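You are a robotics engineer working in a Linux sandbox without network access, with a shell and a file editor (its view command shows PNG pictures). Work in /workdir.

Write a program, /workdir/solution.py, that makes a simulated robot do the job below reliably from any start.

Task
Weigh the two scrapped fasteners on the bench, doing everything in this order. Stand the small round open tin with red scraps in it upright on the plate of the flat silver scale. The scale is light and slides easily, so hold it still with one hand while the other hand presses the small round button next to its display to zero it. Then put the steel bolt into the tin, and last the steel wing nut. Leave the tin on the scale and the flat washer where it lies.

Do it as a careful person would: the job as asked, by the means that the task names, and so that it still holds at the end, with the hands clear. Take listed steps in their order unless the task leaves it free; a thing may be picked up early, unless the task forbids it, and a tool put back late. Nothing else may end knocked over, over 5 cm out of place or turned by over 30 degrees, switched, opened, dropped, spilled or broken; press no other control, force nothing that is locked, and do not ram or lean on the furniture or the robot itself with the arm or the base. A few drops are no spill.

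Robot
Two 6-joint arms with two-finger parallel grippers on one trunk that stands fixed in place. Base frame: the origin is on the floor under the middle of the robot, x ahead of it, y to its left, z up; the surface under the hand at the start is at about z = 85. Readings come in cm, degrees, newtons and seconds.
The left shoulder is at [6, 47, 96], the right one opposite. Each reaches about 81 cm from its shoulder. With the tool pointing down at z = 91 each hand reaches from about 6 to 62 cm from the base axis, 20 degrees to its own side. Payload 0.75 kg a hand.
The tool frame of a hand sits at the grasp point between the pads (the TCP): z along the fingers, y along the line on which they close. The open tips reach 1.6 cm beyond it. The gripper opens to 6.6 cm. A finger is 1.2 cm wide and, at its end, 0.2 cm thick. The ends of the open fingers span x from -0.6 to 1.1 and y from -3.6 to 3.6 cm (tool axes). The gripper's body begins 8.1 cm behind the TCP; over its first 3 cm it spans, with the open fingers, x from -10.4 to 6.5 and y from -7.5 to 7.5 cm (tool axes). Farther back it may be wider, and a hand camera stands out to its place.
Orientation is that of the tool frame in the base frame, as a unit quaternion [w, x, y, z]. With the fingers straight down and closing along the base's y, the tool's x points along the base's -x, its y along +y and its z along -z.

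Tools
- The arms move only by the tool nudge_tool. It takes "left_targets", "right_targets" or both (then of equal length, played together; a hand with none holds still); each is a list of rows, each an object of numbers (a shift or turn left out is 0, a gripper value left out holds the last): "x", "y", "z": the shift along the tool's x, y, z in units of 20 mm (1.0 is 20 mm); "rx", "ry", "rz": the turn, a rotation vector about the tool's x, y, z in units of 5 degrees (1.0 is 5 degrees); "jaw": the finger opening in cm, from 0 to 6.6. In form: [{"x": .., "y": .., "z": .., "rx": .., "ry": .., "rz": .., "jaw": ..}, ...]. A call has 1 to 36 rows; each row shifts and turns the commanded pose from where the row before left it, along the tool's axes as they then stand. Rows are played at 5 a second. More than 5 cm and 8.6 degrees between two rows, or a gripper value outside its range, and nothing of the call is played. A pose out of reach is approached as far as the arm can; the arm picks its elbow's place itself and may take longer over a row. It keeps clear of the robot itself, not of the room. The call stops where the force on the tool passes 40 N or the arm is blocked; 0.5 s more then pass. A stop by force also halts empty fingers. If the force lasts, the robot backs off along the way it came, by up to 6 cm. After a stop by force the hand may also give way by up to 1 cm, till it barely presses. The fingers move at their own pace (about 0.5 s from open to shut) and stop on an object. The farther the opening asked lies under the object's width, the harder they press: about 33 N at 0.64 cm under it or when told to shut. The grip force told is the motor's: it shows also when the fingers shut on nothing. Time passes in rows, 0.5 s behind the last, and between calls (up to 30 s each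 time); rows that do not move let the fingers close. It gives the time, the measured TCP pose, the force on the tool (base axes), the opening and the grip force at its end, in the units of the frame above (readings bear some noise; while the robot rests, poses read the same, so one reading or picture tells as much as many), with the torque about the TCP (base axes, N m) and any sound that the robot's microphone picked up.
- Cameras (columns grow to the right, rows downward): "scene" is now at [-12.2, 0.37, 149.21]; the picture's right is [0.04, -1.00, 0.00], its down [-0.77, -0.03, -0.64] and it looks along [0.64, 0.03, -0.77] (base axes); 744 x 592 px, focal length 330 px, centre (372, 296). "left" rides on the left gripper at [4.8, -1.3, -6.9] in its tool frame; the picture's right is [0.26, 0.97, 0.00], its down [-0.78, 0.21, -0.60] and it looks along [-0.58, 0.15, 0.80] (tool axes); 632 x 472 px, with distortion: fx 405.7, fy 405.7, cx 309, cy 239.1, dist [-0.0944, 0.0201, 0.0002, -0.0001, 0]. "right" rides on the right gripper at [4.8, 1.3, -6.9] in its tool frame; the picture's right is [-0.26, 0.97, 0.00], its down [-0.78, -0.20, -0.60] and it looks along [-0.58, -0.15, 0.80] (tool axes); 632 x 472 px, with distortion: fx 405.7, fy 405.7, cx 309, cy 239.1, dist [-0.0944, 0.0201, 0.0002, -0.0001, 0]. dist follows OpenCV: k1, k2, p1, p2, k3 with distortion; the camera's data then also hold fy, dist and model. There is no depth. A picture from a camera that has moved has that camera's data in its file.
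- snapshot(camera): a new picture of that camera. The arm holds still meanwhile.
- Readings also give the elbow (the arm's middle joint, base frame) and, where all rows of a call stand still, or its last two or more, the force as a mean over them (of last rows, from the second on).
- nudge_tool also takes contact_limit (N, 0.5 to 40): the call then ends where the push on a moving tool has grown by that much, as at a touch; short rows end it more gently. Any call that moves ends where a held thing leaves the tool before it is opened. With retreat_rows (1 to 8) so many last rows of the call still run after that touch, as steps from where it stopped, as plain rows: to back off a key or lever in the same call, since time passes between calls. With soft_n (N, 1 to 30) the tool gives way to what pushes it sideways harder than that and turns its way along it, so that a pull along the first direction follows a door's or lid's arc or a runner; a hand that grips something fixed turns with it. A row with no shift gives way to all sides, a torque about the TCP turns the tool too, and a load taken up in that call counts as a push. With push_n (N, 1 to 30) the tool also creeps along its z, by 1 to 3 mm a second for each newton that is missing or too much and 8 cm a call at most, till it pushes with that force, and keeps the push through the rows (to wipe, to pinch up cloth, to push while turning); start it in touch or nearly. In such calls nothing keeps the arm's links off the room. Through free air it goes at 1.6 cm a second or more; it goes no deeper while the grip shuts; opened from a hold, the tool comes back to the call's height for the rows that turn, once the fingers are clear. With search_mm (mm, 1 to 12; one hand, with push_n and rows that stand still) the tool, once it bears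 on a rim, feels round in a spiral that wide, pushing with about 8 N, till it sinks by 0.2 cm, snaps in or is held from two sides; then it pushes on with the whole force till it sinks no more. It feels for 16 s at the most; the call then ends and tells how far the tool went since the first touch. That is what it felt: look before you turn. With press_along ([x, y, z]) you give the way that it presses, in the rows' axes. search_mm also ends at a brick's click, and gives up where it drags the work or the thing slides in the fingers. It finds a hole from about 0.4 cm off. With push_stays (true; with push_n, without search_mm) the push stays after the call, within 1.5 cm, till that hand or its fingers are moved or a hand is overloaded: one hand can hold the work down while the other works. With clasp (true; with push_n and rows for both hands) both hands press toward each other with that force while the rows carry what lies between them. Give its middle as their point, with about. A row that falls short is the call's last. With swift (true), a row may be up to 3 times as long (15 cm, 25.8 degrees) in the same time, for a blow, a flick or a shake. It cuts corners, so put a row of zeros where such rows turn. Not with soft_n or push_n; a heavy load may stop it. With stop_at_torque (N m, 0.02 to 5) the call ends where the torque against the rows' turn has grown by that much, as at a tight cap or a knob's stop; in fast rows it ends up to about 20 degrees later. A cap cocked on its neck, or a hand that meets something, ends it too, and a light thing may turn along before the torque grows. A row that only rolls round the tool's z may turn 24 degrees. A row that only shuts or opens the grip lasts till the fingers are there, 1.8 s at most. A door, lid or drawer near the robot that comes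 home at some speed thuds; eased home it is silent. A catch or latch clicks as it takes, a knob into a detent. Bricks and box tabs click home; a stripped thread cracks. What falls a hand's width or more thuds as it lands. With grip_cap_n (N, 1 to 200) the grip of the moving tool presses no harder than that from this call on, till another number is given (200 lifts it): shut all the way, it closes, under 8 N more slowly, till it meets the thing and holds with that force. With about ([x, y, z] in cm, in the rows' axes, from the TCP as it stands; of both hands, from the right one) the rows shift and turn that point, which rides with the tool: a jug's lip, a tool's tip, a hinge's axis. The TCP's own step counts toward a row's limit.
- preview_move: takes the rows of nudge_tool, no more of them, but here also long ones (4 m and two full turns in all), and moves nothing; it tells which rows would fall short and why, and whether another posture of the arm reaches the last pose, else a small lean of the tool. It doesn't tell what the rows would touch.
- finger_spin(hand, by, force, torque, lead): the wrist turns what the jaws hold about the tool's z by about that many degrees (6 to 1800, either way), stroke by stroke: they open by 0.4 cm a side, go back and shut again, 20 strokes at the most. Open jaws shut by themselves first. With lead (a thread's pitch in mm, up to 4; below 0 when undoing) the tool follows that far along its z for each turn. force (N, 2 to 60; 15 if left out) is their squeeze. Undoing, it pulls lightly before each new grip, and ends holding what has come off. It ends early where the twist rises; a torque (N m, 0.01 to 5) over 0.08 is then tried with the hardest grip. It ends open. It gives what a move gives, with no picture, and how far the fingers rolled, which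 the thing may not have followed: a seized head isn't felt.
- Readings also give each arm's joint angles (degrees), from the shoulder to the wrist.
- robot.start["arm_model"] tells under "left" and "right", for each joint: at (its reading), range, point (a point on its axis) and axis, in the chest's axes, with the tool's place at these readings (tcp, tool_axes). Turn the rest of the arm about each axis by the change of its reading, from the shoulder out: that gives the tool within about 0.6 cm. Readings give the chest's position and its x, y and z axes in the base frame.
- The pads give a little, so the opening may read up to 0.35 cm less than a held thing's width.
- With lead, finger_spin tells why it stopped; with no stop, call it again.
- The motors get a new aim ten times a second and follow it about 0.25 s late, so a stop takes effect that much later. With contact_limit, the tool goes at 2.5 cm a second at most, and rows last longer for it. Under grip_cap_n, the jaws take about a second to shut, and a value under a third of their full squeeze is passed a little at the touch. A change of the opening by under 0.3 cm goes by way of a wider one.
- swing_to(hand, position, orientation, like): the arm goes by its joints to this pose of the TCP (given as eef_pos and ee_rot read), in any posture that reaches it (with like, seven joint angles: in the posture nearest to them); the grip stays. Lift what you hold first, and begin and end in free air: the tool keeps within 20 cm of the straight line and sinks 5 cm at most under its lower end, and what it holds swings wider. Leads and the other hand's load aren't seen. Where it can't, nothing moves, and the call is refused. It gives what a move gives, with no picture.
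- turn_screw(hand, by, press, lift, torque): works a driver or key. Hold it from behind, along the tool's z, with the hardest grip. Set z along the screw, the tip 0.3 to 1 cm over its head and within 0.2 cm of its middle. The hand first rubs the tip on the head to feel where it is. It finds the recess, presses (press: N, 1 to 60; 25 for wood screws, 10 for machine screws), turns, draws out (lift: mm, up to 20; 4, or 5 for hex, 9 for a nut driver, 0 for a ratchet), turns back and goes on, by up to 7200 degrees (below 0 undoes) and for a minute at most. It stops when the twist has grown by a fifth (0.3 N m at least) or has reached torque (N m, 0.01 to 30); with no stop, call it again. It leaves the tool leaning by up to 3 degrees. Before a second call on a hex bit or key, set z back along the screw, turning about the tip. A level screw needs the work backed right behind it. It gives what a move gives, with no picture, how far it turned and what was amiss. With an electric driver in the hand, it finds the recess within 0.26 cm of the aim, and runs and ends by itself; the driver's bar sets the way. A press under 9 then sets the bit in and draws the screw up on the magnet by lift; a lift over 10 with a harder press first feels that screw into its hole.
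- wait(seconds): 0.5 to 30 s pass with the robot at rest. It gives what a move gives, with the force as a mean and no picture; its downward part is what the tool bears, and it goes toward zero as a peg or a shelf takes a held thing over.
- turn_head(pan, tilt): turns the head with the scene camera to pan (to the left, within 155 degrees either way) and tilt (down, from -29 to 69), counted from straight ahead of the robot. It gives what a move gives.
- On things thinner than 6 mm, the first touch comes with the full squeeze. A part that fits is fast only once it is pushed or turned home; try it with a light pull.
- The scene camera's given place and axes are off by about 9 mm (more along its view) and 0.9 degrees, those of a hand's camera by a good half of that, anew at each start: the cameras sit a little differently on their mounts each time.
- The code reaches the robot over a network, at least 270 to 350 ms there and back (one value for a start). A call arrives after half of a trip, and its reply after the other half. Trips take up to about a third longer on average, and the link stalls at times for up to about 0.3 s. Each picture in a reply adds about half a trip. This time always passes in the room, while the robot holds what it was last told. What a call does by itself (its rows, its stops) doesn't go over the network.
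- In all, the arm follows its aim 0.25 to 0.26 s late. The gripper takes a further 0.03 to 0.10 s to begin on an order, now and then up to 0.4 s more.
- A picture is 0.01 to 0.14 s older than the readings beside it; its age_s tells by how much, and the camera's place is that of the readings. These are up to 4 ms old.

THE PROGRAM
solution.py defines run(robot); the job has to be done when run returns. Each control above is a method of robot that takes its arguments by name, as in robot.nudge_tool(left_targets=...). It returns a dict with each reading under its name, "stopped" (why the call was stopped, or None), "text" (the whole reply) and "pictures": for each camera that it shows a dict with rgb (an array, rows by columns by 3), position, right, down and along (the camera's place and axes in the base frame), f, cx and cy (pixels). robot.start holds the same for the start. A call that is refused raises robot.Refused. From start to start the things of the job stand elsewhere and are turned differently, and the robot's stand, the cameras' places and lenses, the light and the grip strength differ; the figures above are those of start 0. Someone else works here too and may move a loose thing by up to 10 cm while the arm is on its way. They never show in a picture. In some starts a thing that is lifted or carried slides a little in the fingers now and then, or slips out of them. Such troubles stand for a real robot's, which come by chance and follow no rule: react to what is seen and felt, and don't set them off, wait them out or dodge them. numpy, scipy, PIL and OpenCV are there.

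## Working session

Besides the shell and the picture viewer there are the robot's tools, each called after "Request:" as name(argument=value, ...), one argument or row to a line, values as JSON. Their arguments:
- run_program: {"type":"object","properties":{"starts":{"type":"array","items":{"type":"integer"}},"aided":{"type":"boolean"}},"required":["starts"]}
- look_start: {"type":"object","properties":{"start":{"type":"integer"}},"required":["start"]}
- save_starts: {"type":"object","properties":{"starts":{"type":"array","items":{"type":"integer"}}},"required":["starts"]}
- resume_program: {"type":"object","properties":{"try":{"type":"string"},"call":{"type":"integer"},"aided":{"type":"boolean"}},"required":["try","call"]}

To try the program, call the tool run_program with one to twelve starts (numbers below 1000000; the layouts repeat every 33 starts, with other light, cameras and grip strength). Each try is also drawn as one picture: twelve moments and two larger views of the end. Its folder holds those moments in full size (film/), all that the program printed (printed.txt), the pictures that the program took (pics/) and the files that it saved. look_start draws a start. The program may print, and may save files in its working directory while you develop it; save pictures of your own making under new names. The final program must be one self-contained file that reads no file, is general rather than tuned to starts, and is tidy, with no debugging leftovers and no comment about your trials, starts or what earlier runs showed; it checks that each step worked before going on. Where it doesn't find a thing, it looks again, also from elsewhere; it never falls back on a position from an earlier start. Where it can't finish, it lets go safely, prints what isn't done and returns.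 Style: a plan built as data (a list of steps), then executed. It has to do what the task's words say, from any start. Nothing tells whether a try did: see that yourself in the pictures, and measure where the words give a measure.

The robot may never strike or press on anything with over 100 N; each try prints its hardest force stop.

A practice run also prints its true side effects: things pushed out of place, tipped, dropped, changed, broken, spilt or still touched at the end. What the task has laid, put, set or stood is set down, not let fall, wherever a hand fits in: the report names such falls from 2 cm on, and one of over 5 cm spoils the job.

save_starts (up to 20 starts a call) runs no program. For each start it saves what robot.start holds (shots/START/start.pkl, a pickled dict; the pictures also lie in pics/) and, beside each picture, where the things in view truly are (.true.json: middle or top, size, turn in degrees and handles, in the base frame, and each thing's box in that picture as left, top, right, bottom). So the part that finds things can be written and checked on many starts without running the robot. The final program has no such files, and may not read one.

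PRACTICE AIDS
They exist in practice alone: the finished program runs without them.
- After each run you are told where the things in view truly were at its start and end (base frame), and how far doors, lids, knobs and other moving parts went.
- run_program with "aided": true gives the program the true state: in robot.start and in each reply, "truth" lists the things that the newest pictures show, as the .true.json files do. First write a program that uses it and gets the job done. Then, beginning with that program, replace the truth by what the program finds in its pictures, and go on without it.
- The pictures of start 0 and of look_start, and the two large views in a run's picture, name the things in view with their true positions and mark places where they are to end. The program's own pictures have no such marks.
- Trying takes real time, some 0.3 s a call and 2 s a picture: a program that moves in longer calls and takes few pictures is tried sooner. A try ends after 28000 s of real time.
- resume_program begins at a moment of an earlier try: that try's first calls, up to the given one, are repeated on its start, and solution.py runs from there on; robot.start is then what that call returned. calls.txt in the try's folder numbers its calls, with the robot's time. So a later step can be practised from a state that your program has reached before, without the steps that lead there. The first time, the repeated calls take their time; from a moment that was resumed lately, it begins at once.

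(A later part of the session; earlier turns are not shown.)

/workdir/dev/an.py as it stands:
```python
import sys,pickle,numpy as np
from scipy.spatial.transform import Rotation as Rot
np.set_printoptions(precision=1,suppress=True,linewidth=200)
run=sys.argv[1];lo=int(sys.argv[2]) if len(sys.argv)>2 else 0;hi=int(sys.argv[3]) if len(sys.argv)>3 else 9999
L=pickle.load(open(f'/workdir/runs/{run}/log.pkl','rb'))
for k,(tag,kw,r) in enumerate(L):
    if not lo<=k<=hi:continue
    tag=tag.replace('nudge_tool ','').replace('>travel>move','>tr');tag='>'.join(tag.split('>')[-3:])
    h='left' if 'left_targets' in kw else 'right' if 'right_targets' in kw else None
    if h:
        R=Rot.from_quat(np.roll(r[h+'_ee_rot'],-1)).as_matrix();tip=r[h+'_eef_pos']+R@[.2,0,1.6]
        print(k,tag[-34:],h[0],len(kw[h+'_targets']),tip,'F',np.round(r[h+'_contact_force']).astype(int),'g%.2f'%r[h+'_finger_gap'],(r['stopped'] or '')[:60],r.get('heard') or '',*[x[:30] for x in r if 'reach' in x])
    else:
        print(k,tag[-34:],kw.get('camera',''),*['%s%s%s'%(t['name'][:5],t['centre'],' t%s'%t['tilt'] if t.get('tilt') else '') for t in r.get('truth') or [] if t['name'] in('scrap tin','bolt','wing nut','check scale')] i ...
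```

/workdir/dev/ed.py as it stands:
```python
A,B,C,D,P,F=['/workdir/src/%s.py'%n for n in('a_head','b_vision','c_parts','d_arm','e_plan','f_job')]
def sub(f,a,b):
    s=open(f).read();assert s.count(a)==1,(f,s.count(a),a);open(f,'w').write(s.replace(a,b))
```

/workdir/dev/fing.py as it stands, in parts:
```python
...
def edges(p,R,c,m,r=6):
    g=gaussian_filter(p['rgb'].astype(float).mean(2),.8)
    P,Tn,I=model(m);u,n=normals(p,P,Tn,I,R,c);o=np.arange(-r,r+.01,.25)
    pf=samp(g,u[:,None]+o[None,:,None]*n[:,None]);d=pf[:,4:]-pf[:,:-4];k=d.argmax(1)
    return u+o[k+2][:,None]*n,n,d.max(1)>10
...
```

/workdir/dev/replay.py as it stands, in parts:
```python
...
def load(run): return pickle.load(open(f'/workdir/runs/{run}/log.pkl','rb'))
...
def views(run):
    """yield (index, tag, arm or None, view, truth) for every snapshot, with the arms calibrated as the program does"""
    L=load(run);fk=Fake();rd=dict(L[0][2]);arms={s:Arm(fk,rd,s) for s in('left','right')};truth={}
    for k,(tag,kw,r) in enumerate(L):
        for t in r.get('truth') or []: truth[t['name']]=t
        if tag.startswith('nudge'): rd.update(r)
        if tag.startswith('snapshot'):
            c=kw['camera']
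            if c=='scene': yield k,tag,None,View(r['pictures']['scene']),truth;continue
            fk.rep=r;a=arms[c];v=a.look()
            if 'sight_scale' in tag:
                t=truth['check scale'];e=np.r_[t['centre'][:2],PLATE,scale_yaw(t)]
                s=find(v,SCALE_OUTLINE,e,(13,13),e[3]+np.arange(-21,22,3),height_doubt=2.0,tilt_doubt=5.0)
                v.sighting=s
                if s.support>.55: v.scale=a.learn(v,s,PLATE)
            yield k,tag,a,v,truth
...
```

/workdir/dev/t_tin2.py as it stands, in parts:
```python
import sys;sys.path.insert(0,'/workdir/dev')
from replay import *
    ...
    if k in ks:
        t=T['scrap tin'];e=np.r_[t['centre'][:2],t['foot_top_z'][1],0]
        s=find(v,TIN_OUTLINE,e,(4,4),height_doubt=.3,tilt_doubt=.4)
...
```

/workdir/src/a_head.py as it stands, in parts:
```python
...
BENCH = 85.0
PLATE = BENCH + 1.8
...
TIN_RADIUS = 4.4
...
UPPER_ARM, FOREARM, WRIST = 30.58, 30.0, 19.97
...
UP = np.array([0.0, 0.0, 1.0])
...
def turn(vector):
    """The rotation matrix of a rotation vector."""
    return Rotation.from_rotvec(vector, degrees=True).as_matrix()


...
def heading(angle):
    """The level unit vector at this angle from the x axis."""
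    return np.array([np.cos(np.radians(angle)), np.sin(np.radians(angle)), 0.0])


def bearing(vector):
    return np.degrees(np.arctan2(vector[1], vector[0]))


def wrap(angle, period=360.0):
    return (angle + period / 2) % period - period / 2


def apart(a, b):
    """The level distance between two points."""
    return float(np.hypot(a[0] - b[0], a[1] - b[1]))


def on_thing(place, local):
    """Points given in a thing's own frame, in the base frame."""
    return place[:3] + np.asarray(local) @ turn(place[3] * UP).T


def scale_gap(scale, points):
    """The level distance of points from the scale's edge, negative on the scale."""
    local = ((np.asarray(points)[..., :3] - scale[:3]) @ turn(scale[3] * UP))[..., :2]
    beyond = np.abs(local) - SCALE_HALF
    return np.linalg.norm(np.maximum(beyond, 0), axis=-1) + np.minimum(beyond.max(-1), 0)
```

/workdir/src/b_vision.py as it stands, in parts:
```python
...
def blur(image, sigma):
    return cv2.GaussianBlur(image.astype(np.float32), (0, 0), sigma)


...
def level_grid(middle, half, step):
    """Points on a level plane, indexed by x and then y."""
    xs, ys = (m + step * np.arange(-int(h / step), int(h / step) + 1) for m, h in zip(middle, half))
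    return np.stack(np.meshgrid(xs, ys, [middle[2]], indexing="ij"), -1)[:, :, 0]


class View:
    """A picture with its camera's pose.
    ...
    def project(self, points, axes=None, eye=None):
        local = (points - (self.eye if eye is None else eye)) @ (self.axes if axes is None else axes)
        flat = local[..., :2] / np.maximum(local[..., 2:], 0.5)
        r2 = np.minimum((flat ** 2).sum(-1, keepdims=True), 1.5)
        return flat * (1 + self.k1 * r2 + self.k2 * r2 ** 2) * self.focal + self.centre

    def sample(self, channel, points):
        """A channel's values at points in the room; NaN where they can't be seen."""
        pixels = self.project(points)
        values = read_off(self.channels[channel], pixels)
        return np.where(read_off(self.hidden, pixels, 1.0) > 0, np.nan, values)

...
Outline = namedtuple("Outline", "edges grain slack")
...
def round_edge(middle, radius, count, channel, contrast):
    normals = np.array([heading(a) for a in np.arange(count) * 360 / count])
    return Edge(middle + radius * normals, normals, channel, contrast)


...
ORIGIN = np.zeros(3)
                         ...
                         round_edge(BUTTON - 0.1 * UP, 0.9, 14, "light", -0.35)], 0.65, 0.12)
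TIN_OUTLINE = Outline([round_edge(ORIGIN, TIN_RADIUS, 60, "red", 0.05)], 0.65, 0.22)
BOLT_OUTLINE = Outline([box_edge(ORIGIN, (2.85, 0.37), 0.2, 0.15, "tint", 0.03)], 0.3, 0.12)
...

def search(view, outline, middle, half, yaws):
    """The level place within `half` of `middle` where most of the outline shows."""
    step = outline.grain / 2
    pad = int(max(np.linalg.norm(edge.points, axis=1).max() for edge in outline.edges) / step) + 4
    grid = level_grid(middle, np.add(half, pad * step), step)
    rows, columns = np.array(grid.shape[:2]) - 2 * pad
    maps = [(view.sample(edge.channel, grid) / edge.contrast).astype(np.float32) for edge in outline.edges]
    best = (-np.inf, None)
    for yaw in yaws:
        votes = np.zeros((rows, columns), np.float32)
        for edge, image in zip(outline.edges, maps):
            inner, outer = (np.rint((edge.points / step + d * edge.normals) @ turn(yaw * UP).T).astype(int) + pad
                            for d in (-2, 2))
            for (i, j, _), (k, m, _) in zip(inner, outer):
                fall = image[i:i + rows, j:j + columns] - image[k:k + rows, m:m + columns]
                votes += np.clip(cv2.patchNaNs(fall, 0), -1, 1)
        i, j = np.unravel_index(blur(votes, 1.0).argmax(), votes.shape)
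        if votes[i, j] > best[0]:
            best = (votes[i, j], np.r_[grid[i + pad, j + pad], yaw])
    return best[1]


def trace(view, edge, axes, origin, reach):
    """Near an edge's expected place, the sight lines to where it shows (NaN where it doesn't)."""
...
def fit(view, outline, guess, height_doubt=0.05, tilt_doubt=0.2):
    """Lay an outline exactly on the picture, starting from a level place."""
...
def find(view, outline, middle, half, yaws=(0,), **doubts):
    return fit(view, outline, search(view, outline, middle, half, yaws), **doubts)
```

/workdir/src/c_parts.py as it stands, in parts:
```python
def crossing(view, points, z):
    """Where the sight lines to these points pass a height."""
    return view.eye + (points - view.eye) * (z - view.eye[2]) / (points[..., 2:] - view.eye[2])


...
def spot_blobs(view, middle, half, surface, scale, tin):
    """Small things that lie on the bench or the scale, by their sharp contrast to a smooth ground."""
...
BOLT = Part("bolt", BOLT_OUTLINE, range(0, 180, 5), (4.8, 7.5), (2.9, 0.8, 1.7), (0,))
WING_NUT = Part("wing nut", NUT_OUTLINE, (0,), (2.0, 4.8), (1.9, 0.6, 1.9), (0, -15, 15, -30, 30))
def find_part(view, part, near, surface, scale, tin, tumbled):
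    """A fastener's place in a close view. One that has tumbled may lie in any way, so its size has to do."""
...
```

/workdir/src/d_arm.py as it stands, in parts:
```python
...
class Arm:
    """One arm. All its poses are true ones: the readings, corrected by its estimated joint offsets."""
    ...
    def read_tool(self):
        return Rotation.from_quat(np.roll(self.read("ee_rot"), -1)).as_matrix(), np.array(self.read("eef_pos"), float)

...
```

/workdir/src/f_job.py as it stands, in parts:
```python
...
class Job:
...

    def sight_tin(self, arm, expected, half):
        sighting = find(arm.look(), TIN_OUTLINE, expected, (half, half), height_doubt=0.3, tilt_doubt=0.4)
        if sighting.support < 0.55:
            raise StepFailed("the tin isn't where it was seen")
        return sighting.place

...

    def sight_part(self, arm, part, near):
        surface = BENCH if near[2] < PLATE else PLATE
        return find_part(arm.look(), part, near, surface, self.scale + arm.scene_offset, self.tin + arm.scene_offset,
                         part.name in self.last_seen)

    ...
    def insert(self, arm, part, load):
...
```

View /workdir/pics/tin.png

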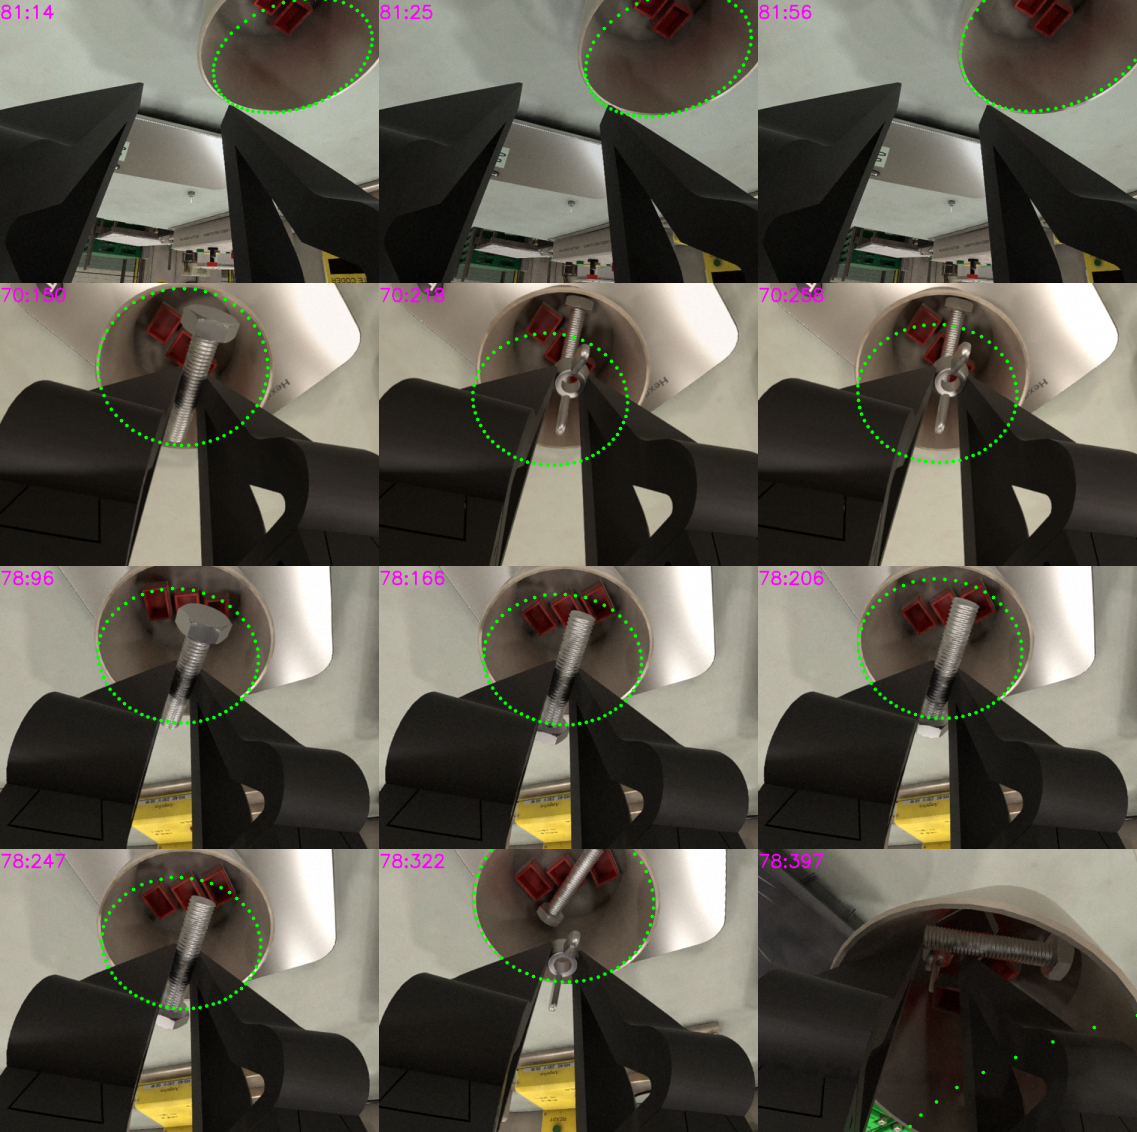

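```bash
cd /workdir && cat >> dev/replay.py <<'E'
def cached(run):
    """(k, tag, side, view, truth, rgb) for every snapshot, cached"""
    import os,copy
    fn=f'/workdir/runs/{run}/views2.pkl'
    if not os.path.exists(fn):
        L=load(run);out=[]
        for k,tag,a,v,T in views(run):
            rgb=L[k][2]['pictures'][a.side if a else 'scene']['rgb']
            out.append((k,tag,a and a.side,v.axes,v.eye,v.focal,v.centre,v.k1,v.k2,np.packbits(v.hidden>0),dict(T),rgb))
        pickle.dump(out,open(fn,'wb'))
    for k,tag,side,axes,eye,focal,centre,k1,k2,hid,T,rgb in pickle.load(open(fn,'rb')):
        def make(axes=axes,eye=eye,focal=focal,centre=centre,k1=k1,k2=k2,hid=hid,rgb=rgb):
            v=View(dict(rgb=rgb,right=axes[:,0],down=axes[:,1],along=axes[:,2],position=eye,f=focal[0],fy=focal[1],cx=centre[0],cy=centre[1],dist=(k1,k2)))
            v.hidden=np.unpackbits(hid)[:rgb.shape[0]*rgb.shape[1]].reshape(rgb.shape[:2]).astype(np.float32);return v
        yield k,tag,side,make,T,rgb
E
python - <<'E'
import sys;sys.path.insert(0,'/workdir/dev')
from ed import *
sub(B,'''TIN_OUTLINE = Outline([round_edge(ORIGIN, TIN_RADIUS, 60, "red", 0.05)], 0.65, 0.22)''',
'''TIN_OUTLINE = Outline([round_edge(ORIGIN, TIN_RADIUS, 45, "red", 0.05),
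                       round_edge(ORIGIN, TIN_RADIUS - 0.08, 45, "light", -0.25)], 0.5, 0.2)''')
sub(B,'''def search(view, outline, middle, half, yaws):
    """The level place within `half` of `middle` where most of the outline shows."""''','''def search(view, outline, middle, half, yaws):
    """The level places within `half` of `middle` where most of the outline shows, the best first."""''')
sub(B,'''    best = (-np.inf, None)
    for yaw in yaws:
        votes = np.zeros((rows, columns), np.float32)
''','''    tallies = np.zeros((len(yaws), rows, columns), np.float32)
    for yaw, votes in zip(yaws, tallies):
''')
sub(B,'''        i, j = np.unravel_index(blur(votes, 1.0).argmax(), votes.shape)
        if votes[i, j] > best[0]:
            best = (votes[i, j], np.r_[grid[i + pad, j + pad], yaw])
    return best[1]
''','''    best = blur(tallies.max(0), 1.0)
    for _ in range(3):
        i, j = np.unravel_index(best.argmax(), best.shape)
        yield np.r_[grid[i + pad, j + pad], yaws[tallies[:, i, j].argmax()]]
        cv2.circle(best, (int(j), int(i)), 4, -np.inf, -1)
''')
sub(B,'''    return fit(view, outline, search(view, outline, middle, half, yaws), **doubts)''',
'''    sightings = [fit(view, outline, guess, **doubts) for guess in search(view, outline, middle, half, yaws)]
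    return max(sightings, key=lambda sighting: round(sighting.support, 1))''')
E
cat > dev/t_tin.py <<'E'
import sys;sys.path.insert(0,'/workdir/dev')
from replay import *
ims=[];rng=np.random.default_rng(0)
for spec in sys.argv[1:]:
  run,_,ks=spec.partition(':');ks=[int(x) for x in ks.split(',') if x]
  print(run[-2:],end=' ')
  for k,tag,side,mk,T,rgb in cached(run):
    if 'sight_tin' in tag:
        v=mk();t=T['scrap tin'];e=np.r_[t['centre'][:2],t['foot_top_z'][1],0]
        h=12 if np.linalg.norm(v.eye-e[:3])>19 else 4
        s=find(v,TIN_OUTLINE,e,(h,h),height_doubt=.3,tilt_doubt=.4)
        print(k,side[0],'%.1f,%.1f,%.2f'%tuple((s.place-e)[:3]),'%.2f'%s.support,end=' | ')
        if k not in ks: continue
        im=rgb[...,::-1].copy()
        for p in v.project(on_thing(s.place,TIN_OUTLINE.edges[0].points)): cv2.circle(im,tuple(int(x) for x in p),3,(0,255,0),-1)
        cv2.putText(im,run[-2:]+':'+str(k),(0,30),0,1,(255,0,255),2);ims.append(cv2.resize(im,None,fx=.6,fy=.6,interpolation=cv2.INTER_AREA))
  print()
if ims:
  while len(ims)%3: ims.append(ims[0]*0)
  cv2.imwrite('/workdir/pics/tin.png',np.vstack([np.hstack(ims[i:i+3]) for i in range(0,len(ims),3)]))
E
time python dev/t_tin.py 009_start81 009_start70 009_start78 009_start93 009_start67 008_start41
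```

```text
81 10 l -0.5,-0.4,-0.13 1.00 | 14 l 0.3,-0.2,0.08 0.86 | 22 l -0.5,-0.3,-0.20 1.00 | 25 l 0.2,-0.1,0.00 0.94 | 32 l -0.5,-0.3,-0.22 1.00 | 36 l 0.8,-0.9,-0.25 0.61 | 43 l -0.5,-0.3,-0.17 0.98 | 47 l 0.9,-1.0,-0.32 0.66 | 53 l -0.5,-0.3,-0.20 0.99 | 56 l 0.2,-0.0,-0.00 0.98 | 
70 9 l -0.2,-0.8,0.00 1.00 | 13 l -0.3,-0.7,0.02 1.00 | 150 l -0.1,-0.9,-0.00 0.98 | 218 l -0.3,-0.9,0.00 1.00 | 258 l -0.4,-0.9,0.00 1.00 | 
78 9 l -0.3,0.1,-0.06 0.99 | 13 l -0.4,0.3,-0.11 1.00 | 96 l 0.4,0.4,0.01 0.93 | 110 l 0.0,0.4,-0.07 0.96 | 114 l 0.0,0.5,-0.00 0.96 | 166 l 0.2,0.4,-0.01 0.93 | 206 l 0.2,0.3,0.00 0.92 | 247 l 0.2,0.3,0.01 0.91 | 287 l 0.2,0.4,0.02 0.97 | 322 l 0.2,0.5,0.01 0.90 | 371 l 0.3,0.5,-0.01 0.98 | 389 r -12.0,-12.0,0.00 0.00 | 397 l -2.1,0.9,0.03 0.05 | 404 r -12.0,-12.0,0.00 0.00 | 
93 9 l -0.7,-0.8,-0.11 1.00 | 14 l -0.9,-0.7,0.00 1.00 | 106 r 0.3,1.0,0.01 0.95 | 150 r 0.2,1.0,0.01 0.97 | 189 r 0.1,1.1,0.02 0.93 | 243 r 0.0,1.1,0.03 0.96 | 
67 10 l -0.9,-0.9,-0.03 0.99 | 14 l -0.7,-0.8,-0.03 0.99 | 41 r 0.5,-0.3,0.00 1.00 | 45 r -0.0,-0.2,-0.01 0.96 | 131 r 0.2,-0.1,0.01 0.88 | 168 r 0.1,-0.2,0.02 0.91 | 
41 9 l -0.2,-0.9,-0.01 1.00 | 13 l -0.0,-0.8,-0.01 0.95 | 22 l -0.1,-0.8,0.01 0.99 | 26 l -0.1,-0.8,0.06 0.95 | 238 r -0.7,0.6,0.03 1.00 | 282 r -0.7,0.6,0.01 0.98 | 329 r -0.8,0.4,0.04 0.96 | 363 r -0.5,0.6,-0.03 0.97 | 402 r -0.6,0.6,-0.01 0.88 | 
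real	0m23.198s
user	0m22.391s
sys	0m0.949s
```

```bash
cd /workdir && python - <<'E'
import sys;sys.path.insert(0,'/workdir/dev')
from ed import *
sub(B,'votes += np.clip(cv2.patchNaNs(fall, 0), -1, 1)','votes += cv2.patchNaNs(np.clip(fall, -0.5, 1) - 0.3, 0)')
E
python dev/t_tin.py 009_start81 009_start78;  python dev/an.py 009_start78 88 108 | cut -c1-170; python dev/an.py 009_start78 320 330 | cut -c1-150;  python dev/an.py 009_start78 371 384 | cut -c1-150
```

```text
81 10 l -0.5,-0.4,-0.13 1.00 | 14 l 0.3,-0.2,0.08 0.86 | 22 l -0.5,-0.3,-0.20 1.00 | 25 l 0.2,-0.1,0.00 0.94 | 32 l -0.5,-0.3,-0.22 1.00 | 36 l 0.3,-0.2,-0.02 0.86 | 43 l -0.5,-0.3,-0.17 0.98 | 47 l 0.9,-1.0,-0.32 0.66 | 53 l -0.5,-0.3,-0.20 0.99 | 56 l 0.2,-0.0,-0.00 0.98 | 
78 9 l -0.3,0.1,-0.06 0.99 | 13 l -0.4,0.3,-0.11 1.00 | 96 l 0.4,0.4,-0.01 0.93 | 110 l 0.0,0.4,-0.07 0.96 | 114 l 0.0,0.5,-0.00 0.96 | 166 l 0.2,0.4,-0.01 0.93 | 206 l 0.2,0.3,0.00 0.92 | 247 l 0.2,0.3,0.01 0.91 | 287 l 0.2,0.4,0.02 0.97 | 322 l 0.2,0.5,0.01 0.90 | 371 l 0.3,0.5,-0.01 0.98 | 389 r -12.0,-12.0,0.00 0.00 | 397 l -2.1,0.9,0.03 0.05 | 404 r -12.0,-12.0,0.00 0.00 | 
88 pick_up>grip>set_jaw l 1 [25.6 -9.7 85. ] F [  5 -16   6] g0.84  
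89 put_in_tin>pick_up>move l 2 [25.6 -9.1 86.4] F [-6 17 -7] g0.84  
90 put_in_tin>pick_up>move l 2 [25.6 -9.2 87. ] F [-3  5 -8] g0.84  
91 put_in_tin>pick_up>move l 1 [25.8 -9.6 88.5] F [-3  9 -8] g0.84  
92 put_in_tin>insert>tr l 5 [24.9 -7.1 95.9] F [-1  3 -9] g0.84  
93 put_in_tin>insert>tr l 14 [48.3  8.1 97.9] F [-24  21 -10] g0.84  
94 put_in_tin>insert>tr l 4 [53.4 11.2 96.5] F [-27  19  -9] g0.84  
95 put_in_tin>insert>tr l 1 [53.8 11.1 95.8] F [-23  16  -6] g0.84  
96 insert>sight_tin>look left scrap[53.8, 11.2, 90.3] check[53.4, 12.6, 85.9] bolt[53.4, 11.5, 96.5] t5 wing [36.9, 7.3, 86.0]
97 recover>tr l 14 [31.9 -3.1 96.2] F [-14  26  -8] g0.84  
98 recover>tr l 5 [24.8 -7.7 96. ] F [-11  29  -9] g0.84  
99 recover>tr l 4 [25.4 -9.8 89. ] F [-8 21 -3] g0.84  
100 recover>move l 3 [25.4 -9.8 85. ] F [ 12 -34   4] g0.83  
101 recover>move l 2 [25.6 -9.6 85.6] F [ 2 -2  1] g0.83 stopped in row 2 (left hand): the force on the tool passed i 
102 survey>park>tr l 4 [24.7 -6.7 94.4] F [-2  3 -9] g0.83  
103 survey>park>tr l 1 [24.8 -6.8 96.8] F [-2  4 -9] g0.83  
104 survey>park>tr l 14 [ 25.   32.7 104.2] F [ 9 -8  4] g0.83  
105 survey>park>tr l 6 [ 24.4  49.5 107.1] F [ -5  -1 -10] g0.83  
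106 survey>park>set_jaw l 1 [ 24.4  49.6 107.2] F [-2 -1 -8] g6.58  thud
107 stand_tin>survey>scene_view scene scrap[48.1, 10.5, 90.3] check[53.4, 12.6, 85.9] bolt[30.0, 68.8, 85.7] t60 wing [36.9, 7.3, 86.0]
108 stand_tin>carry_tin>tr l 14 [ 44.8  15.1 104.9] F [-17  15 -10] g6.58  
320 put_in_tin>insert>tr l 9 [54.  10.4 98.8] F [-26  19 -10] g1.16  
321 put_in_tin>insert>tr l 2 [54.6 10.5 96.2] F [-26  18  -8] g1.16  
322 insert>sight_tin>look left scrap[53.9, 10.9, 90.3] check[53.4, 12.6, 85.9] bolt[54.3, 10.8, 89.0] t48 wing [54.3, 10.8, 96.7] t12
323 put_in_tin>insert>move l 1 [54.4 10.6 94.6] F [-5  4 -4] g1.16  
324 put_in_tin>insert>move l 1 [54.3 10.4 94.8] F [ 16 -11  -1] g1.16  
325 put_in_tin>insert>move l 1 [54.2 10.5 96.1] F [ 20 -14   2] g1.16  
326 put_in_tin>insert>lower l 7 [54.3 10.5 95.8] F [ 8 -6  2] g1.16 stopped in row 1 (left hand): the force on the tool changed  
327 put_in_tin>insert>lower l 6 [54.2 10.5 95.4] F [-19  14 -10] g1.16 stopped in row 1 (left hand): the force on the tool changed  
328 put_in_tin>insert>lower l 6 [54.2 10.5 95. ] F [-4  4 -4] g1.16 stopped in row 1 (left hand): the force on the tool changed  
329 put_in_tin>insert>lower l 6 [54.3 10.4 95.1] F [ 4 -4  1] g1.16 stopped in row 1 (left hand): the force on the tool changed  
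330 put_in_tin>insert>lower l 6 [54.3 10.4 94.9] F [-5  5 -4] g1.16 stopped in row 1 (left hand): the force on the tool changed  
371 insert>sight_tin>look left scrap[53.9, 10.9, 90.3] check[53.4, 12.6, 85.9] bolt[54.3, 10.8, 89.0] t48 wing [54.5, 10.5, 96.0] t11
372 recover>tr l 10 [37.   6.5 94.2] F [ 17 -21   1] g1.16  
373 recover>tr l 3 [36.6  6.4 89.8] F [ 12 -14   3] g1.16  
374 recover>move l 3 [36.7  6.  87.9] F [ 4 -4  8] g1.16  
375 recover>move l 2 [36.8  5.9 87.8] F [-5  4 15] g1.16  
376 recover>move l 2 [36.9  6.2 87.1] F [ 0 -4 20] g1.16  
377 recover>move l 1 [36.8  6.3 87.1] F [-2  0 20] g1.16  
378 recover>touch_down l 6 [36.4  6.7 87.1] F [-9 10 10] g1.16  
379 recover>touch_down l 6 [36.4  6.8 87.1] F [-9  8 10] g1.16  
380 recover>let_go>set_jaw l 1 [36.4  6.8 87.3] F [ 1 -1  1] g1.64  
381 recover>park>tr l 4 [36.4  7.6 93.1] F [-4  4 -9] g1.65  
382 recover>park>tr l 2 [36.6  7.2 96.6] F [  0   1 -10] g1.65  
383 recover>park>tr l 14 [ 26.5  43.9 105.7] F [11 -1  5] g1.67  
384 recover>park>tr l 3 [ 25.1  49.5 107.4] F [  2  -1 -11] g1.68  
```

```bash
cd /workdir && cat > dev/t_span.py <<'E'
import sys;sys.path.insert(0,'/workdir/dev')
from replay import *
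D=[]
for run in sys.argv[1:]:
    L=load(run);rd=dict(L[0][2]);arms={s:Arm(None,rd,s) for s in('left','right')}
    for tag,kw,r in L:
        if tag.startswith('nudge') and ('>move' in tag) :
            h='left' if 'left_targets' in kw else 'right';rd.update(r);a=arms[h];ax,tcp=a.read_tool()
            w=tcp-WRIST*ax[:,2];u=(w-a.shoulder);sp=np.linalg.norm(u);u/=sp;f=np.array(r[h+'_contact_force'])
            n=np.cross(u,heading(bearing(u)+90))
            D.append((sp,abs(f@u),np.linalg.norm(f),f@n,f[2],r[h+'_joint angles'][3]))
D=np.array(D)
for lo,hi in((30,50),(50,55),(55,57),(57,58),(58,58.5),(58.5,59),(59,59.5),(59.5,60),(60,60.3),(60.3,61)):
    d=D[(D[:,0]>=lo)&(D[:,0]<hi)]
    if len(d):print(lo,hi,len(d),'|F| p50 %.0f p90 %.0f max %.0f'%(*np.percentile(d[:,2],[50,90]),d[:,2].max()),'Fn %.0f..%.0f'%(d[:,3].min(),np.sort(d[:,3])[-2]),'Fz %.0f..%.0f'%(d[:,4].min(),np.sort(d[:,4])[-2]),'j4 %.0f'%d[:,5].mean())
E
python dev/t_span.py 009_start70 009_start78 009_start93 009_start67 008_start41; python dev/an.py 009_start93 14 30 | cut -c1-140
```

```text
30 50 508 |F| p50 10 p90 16 max 21 Fn -11..6 Fz -12..8 j4 108
50 55 106 |F| p50 16 p90 24 max 27 Fn -9..19 Fz -10..20 j4 71
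55 57 74 |F| p50 21 p90 27 max 32 Fn -9..5 Fz -10..6 j4 56
57 58 25 |F| p50 27 p90 34 max 36 Fn -9..3 Fz -11..7 j4 48
58 58.5 16 |F| p50 23 p90 32 max 36 Fn -7..6 Fz -12..11 j4 43
58.5 59 31 |F| p50 30 p90 35 max 40 Fn -9..3 Fz -11..4 j4 39
59 59.5 27 |F| p50 30 p90 37 max 37 Fn -8..5 Fz -11..7 j4 35
59.5 60 69 |F| p50 31 p90 37 max 40 Fn -8..5 Fz -14..7 j4 29
60 60.3 55 |F| p50 26 p90 35 max 37 Fn -8..5 Fz -10..7 j4 25
60.3 61 22 |F| p50 17 p90 27 max 31 Fn -8..4 Fz -8..4 j4 19
14 carry_tin>sight_tin>look left scrap[30.9, 18.8, 88.5] check[48.1, -8.0, 85.9] bolt[23.6, -20.8, 85.9] wing [56.7, -29.5, 86.0]
15 stand_tin>carry_tin>move l 1 [27.1 16.1 93.4] F [ 1 -2  7] g3.40  
16 stand_tin>carry_tin>lower l 3 [27.2 16.1 90. ] F [ 0 -1  6] g3.40  
17 carry_tin>grip>set_jaw l 1 [27.2 16.1 89.9] F [ 1 -4  9] g0.29  
18 stand_tin>carry_tin>move l 4 [26.7 16.3 92.3] F [  2   0 -11] g0.29  
19 stand_tin>carry_tin>move l 2 [27.1 16.  93.9] F [  0  -2 -12] g0.29  
20 stand_tin>carry_tin>move l 8 [26.8  1.2 95.1] F [-5 14 -4] g0.23  
21 stand_tin>carry_tin>move l 1 [26.8  0.8 93.9] F [-6 14 -2] g0.23  
22 stand_tin>carry_tin>move l 11 [ 43.8 -10.   94.9] F [-17  23  -6] g0.23  
23 stand_tin>carry_tin>move l 1 [44.5 -9.  91.8] F [ 20 -29   3] g0.25  
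24 stand_tin>carry_tin>move l 1 [44.8 -8.5 93. ] F [ 22 -30   2] g0.25  
25 hot stand_tin>carry_tin>scene_view scene scrap[48.8, -6.1, 91.8] t4 check[48.1, -8.0, 85.9] bolt[23.6, -20.8, 85.9] wing [56.7, -29.5, 86
26 carry_tin>set_down>touch_down l 6 [44.8 -8.5 91.8] F [ 20 -28   4] g0.25  
27 carry_tin>set_down>touch_down l 6 [44.9 -8.7 91.9] F [ 15 -23   8] g0.23  
28 set_down>let_go>set_jaw l 1 [44.9 -8.6 91.9] F [  7 -10   2] g3.44  
29 survey>park>tr l 2 [44.6 -8.5 97. ] F [-15  20  -7] g3.44  
30 survey>park>tr l 14 [ 32.2  30.2 104.2] F [10 -7  3] g3.44  
```

```bash
cd /workdir && cat > dev/t_part.py <<'E'
import sys;sys.path.insert(0,'/workdir/dev')
from replay import *
ims=[]
for spec in sys.argv[1:]:
  run,_,ks=spec.partition(':');ks=[int(x) for x in ks.split(',') if x]
  print(run[-2:],end=' ');done=False
  for k,tag,side,mk,T,rgb in cached(run):
    if 'sight_part' in tag:
        v=mk();sc=T['check scale'];scale=np.r_[sc['centre'][:2],PLATE,sc['yaw']+90];t=T['scrap tin'];tin=np.r_[t['centre'][:2],t['foot_top_z'][1],0]
        b=T.get('bolt');part=WING_NUT if b is None or apart(b['centre'],tin)<4 else BOLT
        if part.name not in T: continue
        t=T[part.name];e=np.r_[t['centre'][:2],(PLATE if scale_gap(scale,np.array(t['centre']))<0 else BENCH)+.8,t['yaw']]
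        p=find_part(v,part,e,BENCH if e[2]<PLATE else PLATE,scale,tin,False)
        print(k,side[0],part.name[0],'NONE' if p is None else '%.1f,%.1f,%.0f'%(*(p-e)[:2],wrap(p[3]-e[3],180)),end=' | ')
        if k not in ks: continue
        im=rgb[...,::-1].copy()
        blobs=spot_blobs(v,e,(10,10),BENCH if e[2]<PLATE else PLATE,scale,tin)
        print('\n  ',[('%.1f'%apart(b.place,e),'%.1f'%b.length,'%.1f'%b.width,'%.2f'%find(v,part.outline,b.place,[part.half_size[0]]*2,part.yaws).support) for b in blobs],'direct %.2f'%find(v,part.outline,e,(3,3),part.yaws).support)
        g=level_grid(e[:3],(10,10),.1);fr=(open_bench if e[2]<PLATE else open_plate)(v,g,.1,scale,tin)
        for q in v.project(g[::3,::3][fr[::3,::3]]): cv2.circle(im,tuple(int(x) for x in q),1,(0,255,0),-1)
        cv2.putText(im,run[-2:]+':'+str(k),(0,30),0,1,(255,0,255),2);ims.append(cv2.resize(im,None,fx=.6,fy=.6,interpolation=cv2.INTER_AREA))
  print()
if ims:
  while len(ims)%3: ims.append(ims[0]*0)
  cv2.imwrite('/workdir/pics/tin.png',np.vstack([np.hstack(ims[i:i+3]) for i in range(0,len(ims),3)]))
E
python dev/t_part.py 009_start70 009_start93 009_start78 009_start67 008_start41
```

```text
70 76 r b 0.3,-0.3,-3 | 81 r b NONE | 88 r b 0.3,-0.4,-3 | 92 r b NONE | 99 r b 0.3,-0.3,-2 | 104 r b NONE | 133 l b -0.0,-1.2,3 | 137 l b -0.3,-1.0,3 | 166 r w 0.2,-0.2,-2 | 171 r w 0.0,0.1,-1 | 199 l w -0.4,-0.9,6 | 204 l w -0.8,-0.7,4 | 240 l w -0.4,-0.9,8 | 244 l w -0.8,-0.8,4 | 
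93 77 r b 0.5,1.3,3 | 81 r b 0.8,1.1,7 | 90 r b 0.6,1.2,4 | 94 r b 0.6,0.8,4 | 133 r b 0.7,1.2,5 | 138 r b 0.7,0.9,4 | 168 r w 0.6,1.1,0 | 174 r w 0.4,1.0,4 | 224 r w 0.6,1.0,2 | 229 r w 0.4,1.0,5 | 
78 79 l b 0.3,0.0,3 | 83 l b 0.3,0.1,2 | 147 l b 0.1,0.3,2 | 152 l b -0.1,0.1,3 | 187 l b 0.2,0.4,6 | 192 l b 0.1,0.6,5 | 227 l b -0.0,0.0,5 | 232 l b -0.1,0.2,4 | 268 l b 0.1,0.4,6 | 273 l b NONE | 304 l w NONE | 307 l w -0.1,0.5,1 | 312 l w 0.1,0.5,3 | 354 l w -0.1,0.5,2 | 359 l w 0.1,0.5,2 | 
67 115 r b 0.3,-0.8,-5 | 119 r b -0.1,-0.2,-3 | 150 r w -0.2,-1.0,-0 | 154 r w -0.3,-0.4,-6 | 
41 219 r b 0.1,0.7,5 | 224 r b -0.0,0.6,4 | 263 r b 0.0,0.6,4 | 268 r b -0.0,0.6,4 | 310 r b -0.1,0.5,4 | 315 r b -0.1,0.5,4 | 343 r w -0.5,0.7,-0 | 348 r w -0.4,0.6,5 | 385 r w -0.4,0.7,1 | 389 r w -0.4,0.7,4 | 
```

```bash
cd /workdir && python dev/t_part.py 009_start70:81,92 009_start93:81 009_start78:273,304,268 | grep direct | cut -c1-200
```

```text
   [] direct 0.00
   [('0.4', '6.6', '1.9', '0.60')] direct 0.61
   [('1.6', '6.5', '1.4', '0.93')] direct 0.93
   [('0.1', '6.6', '1.7', '0.73')] direct 0.70
   [('0.4', '6.6', '2.0', '0.56')] direct 0.56
   [] direct 0.00
```

View /workdir/pics/tin.png

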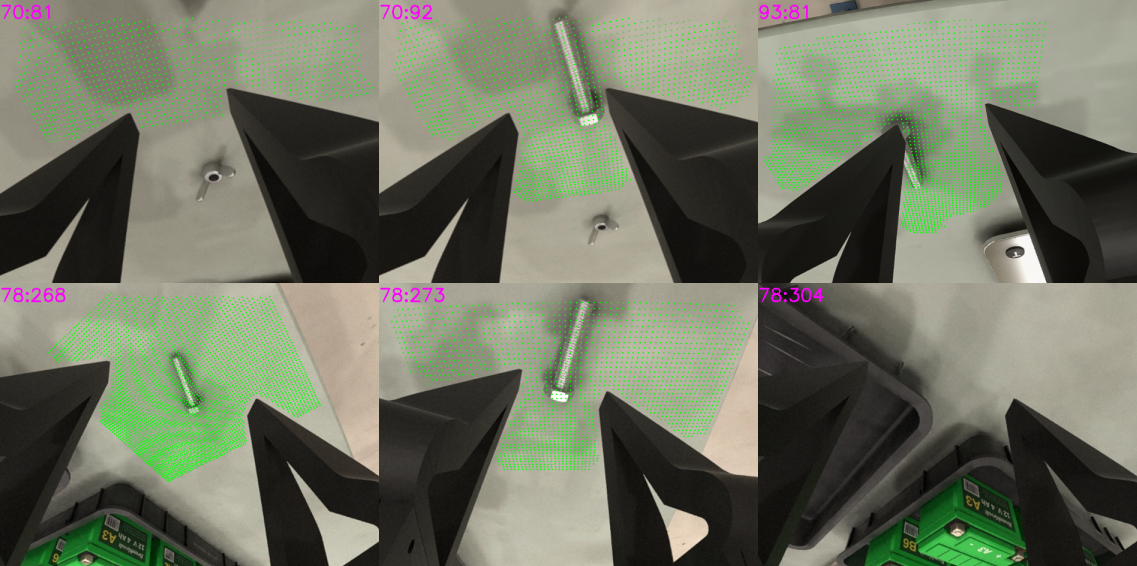

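```bash
cd /workdir && cat > dev/t_part2.py <<'E'
import sys;sys.path.insert(0,'/workdir/dev')
from replay import *
ims=[]
for spec in sys.argv[1:]:
  run,_,ks=spec.partition(':');ks=[int(x) for x in ks.split(',') if x]
  for k,tag,side,mk,T,rgb in cached(run):
    if k in ks:
        v=mk();t=T['bolt'];e=np.r_[t['centre'][:2],85.8,t['yaw']]
        s=find(v,BOLT_OUTLINE,e,(3,3),BOLT.yaws)
        g=on_thing(s.place,level_grid(ORIGIN,(4,1.5),.025));px=v.project(g).astype(np.float32)
        im=cv2.remap(rgb[...,::-1],px[...,0],px[...,1],cv2.INTER_LINEAR)
        ti=v.sample('tint',g);ti=np.clip(np.nan_to_num(ti-np.nanmedian(ti))*2500+80,0,255).astype(np.uint8);ti=np.dstack([ti]*3)
        ax=turn(s.place[3]*UP);rays=trace(v,BOLT_OUTLINE.edges[0],ax,s.place[:3],.14)
        P=(crossing(v,v.eye+rays,s.place[2])-s.place[:3])@ax
        for p in P[np.isfinite(P[:,0])]: cv2.circle(ti,(int(p[1]/.025+60),int(p[0]/.025+160)),1,(0,0,255),-1)
        cv2.putText(im,'%d %.2f'%(k,s.support),(0,15),0,.5,(255,0,255));ims.append(np.hstack([im,ti]))
cv2.imwrite('/workdir/pics/tin.png',np.hstack(ims))
E
python dev/t_part2.py 009_start70:92,104,137 009_start78:273,83
```

```text
(no output)
```

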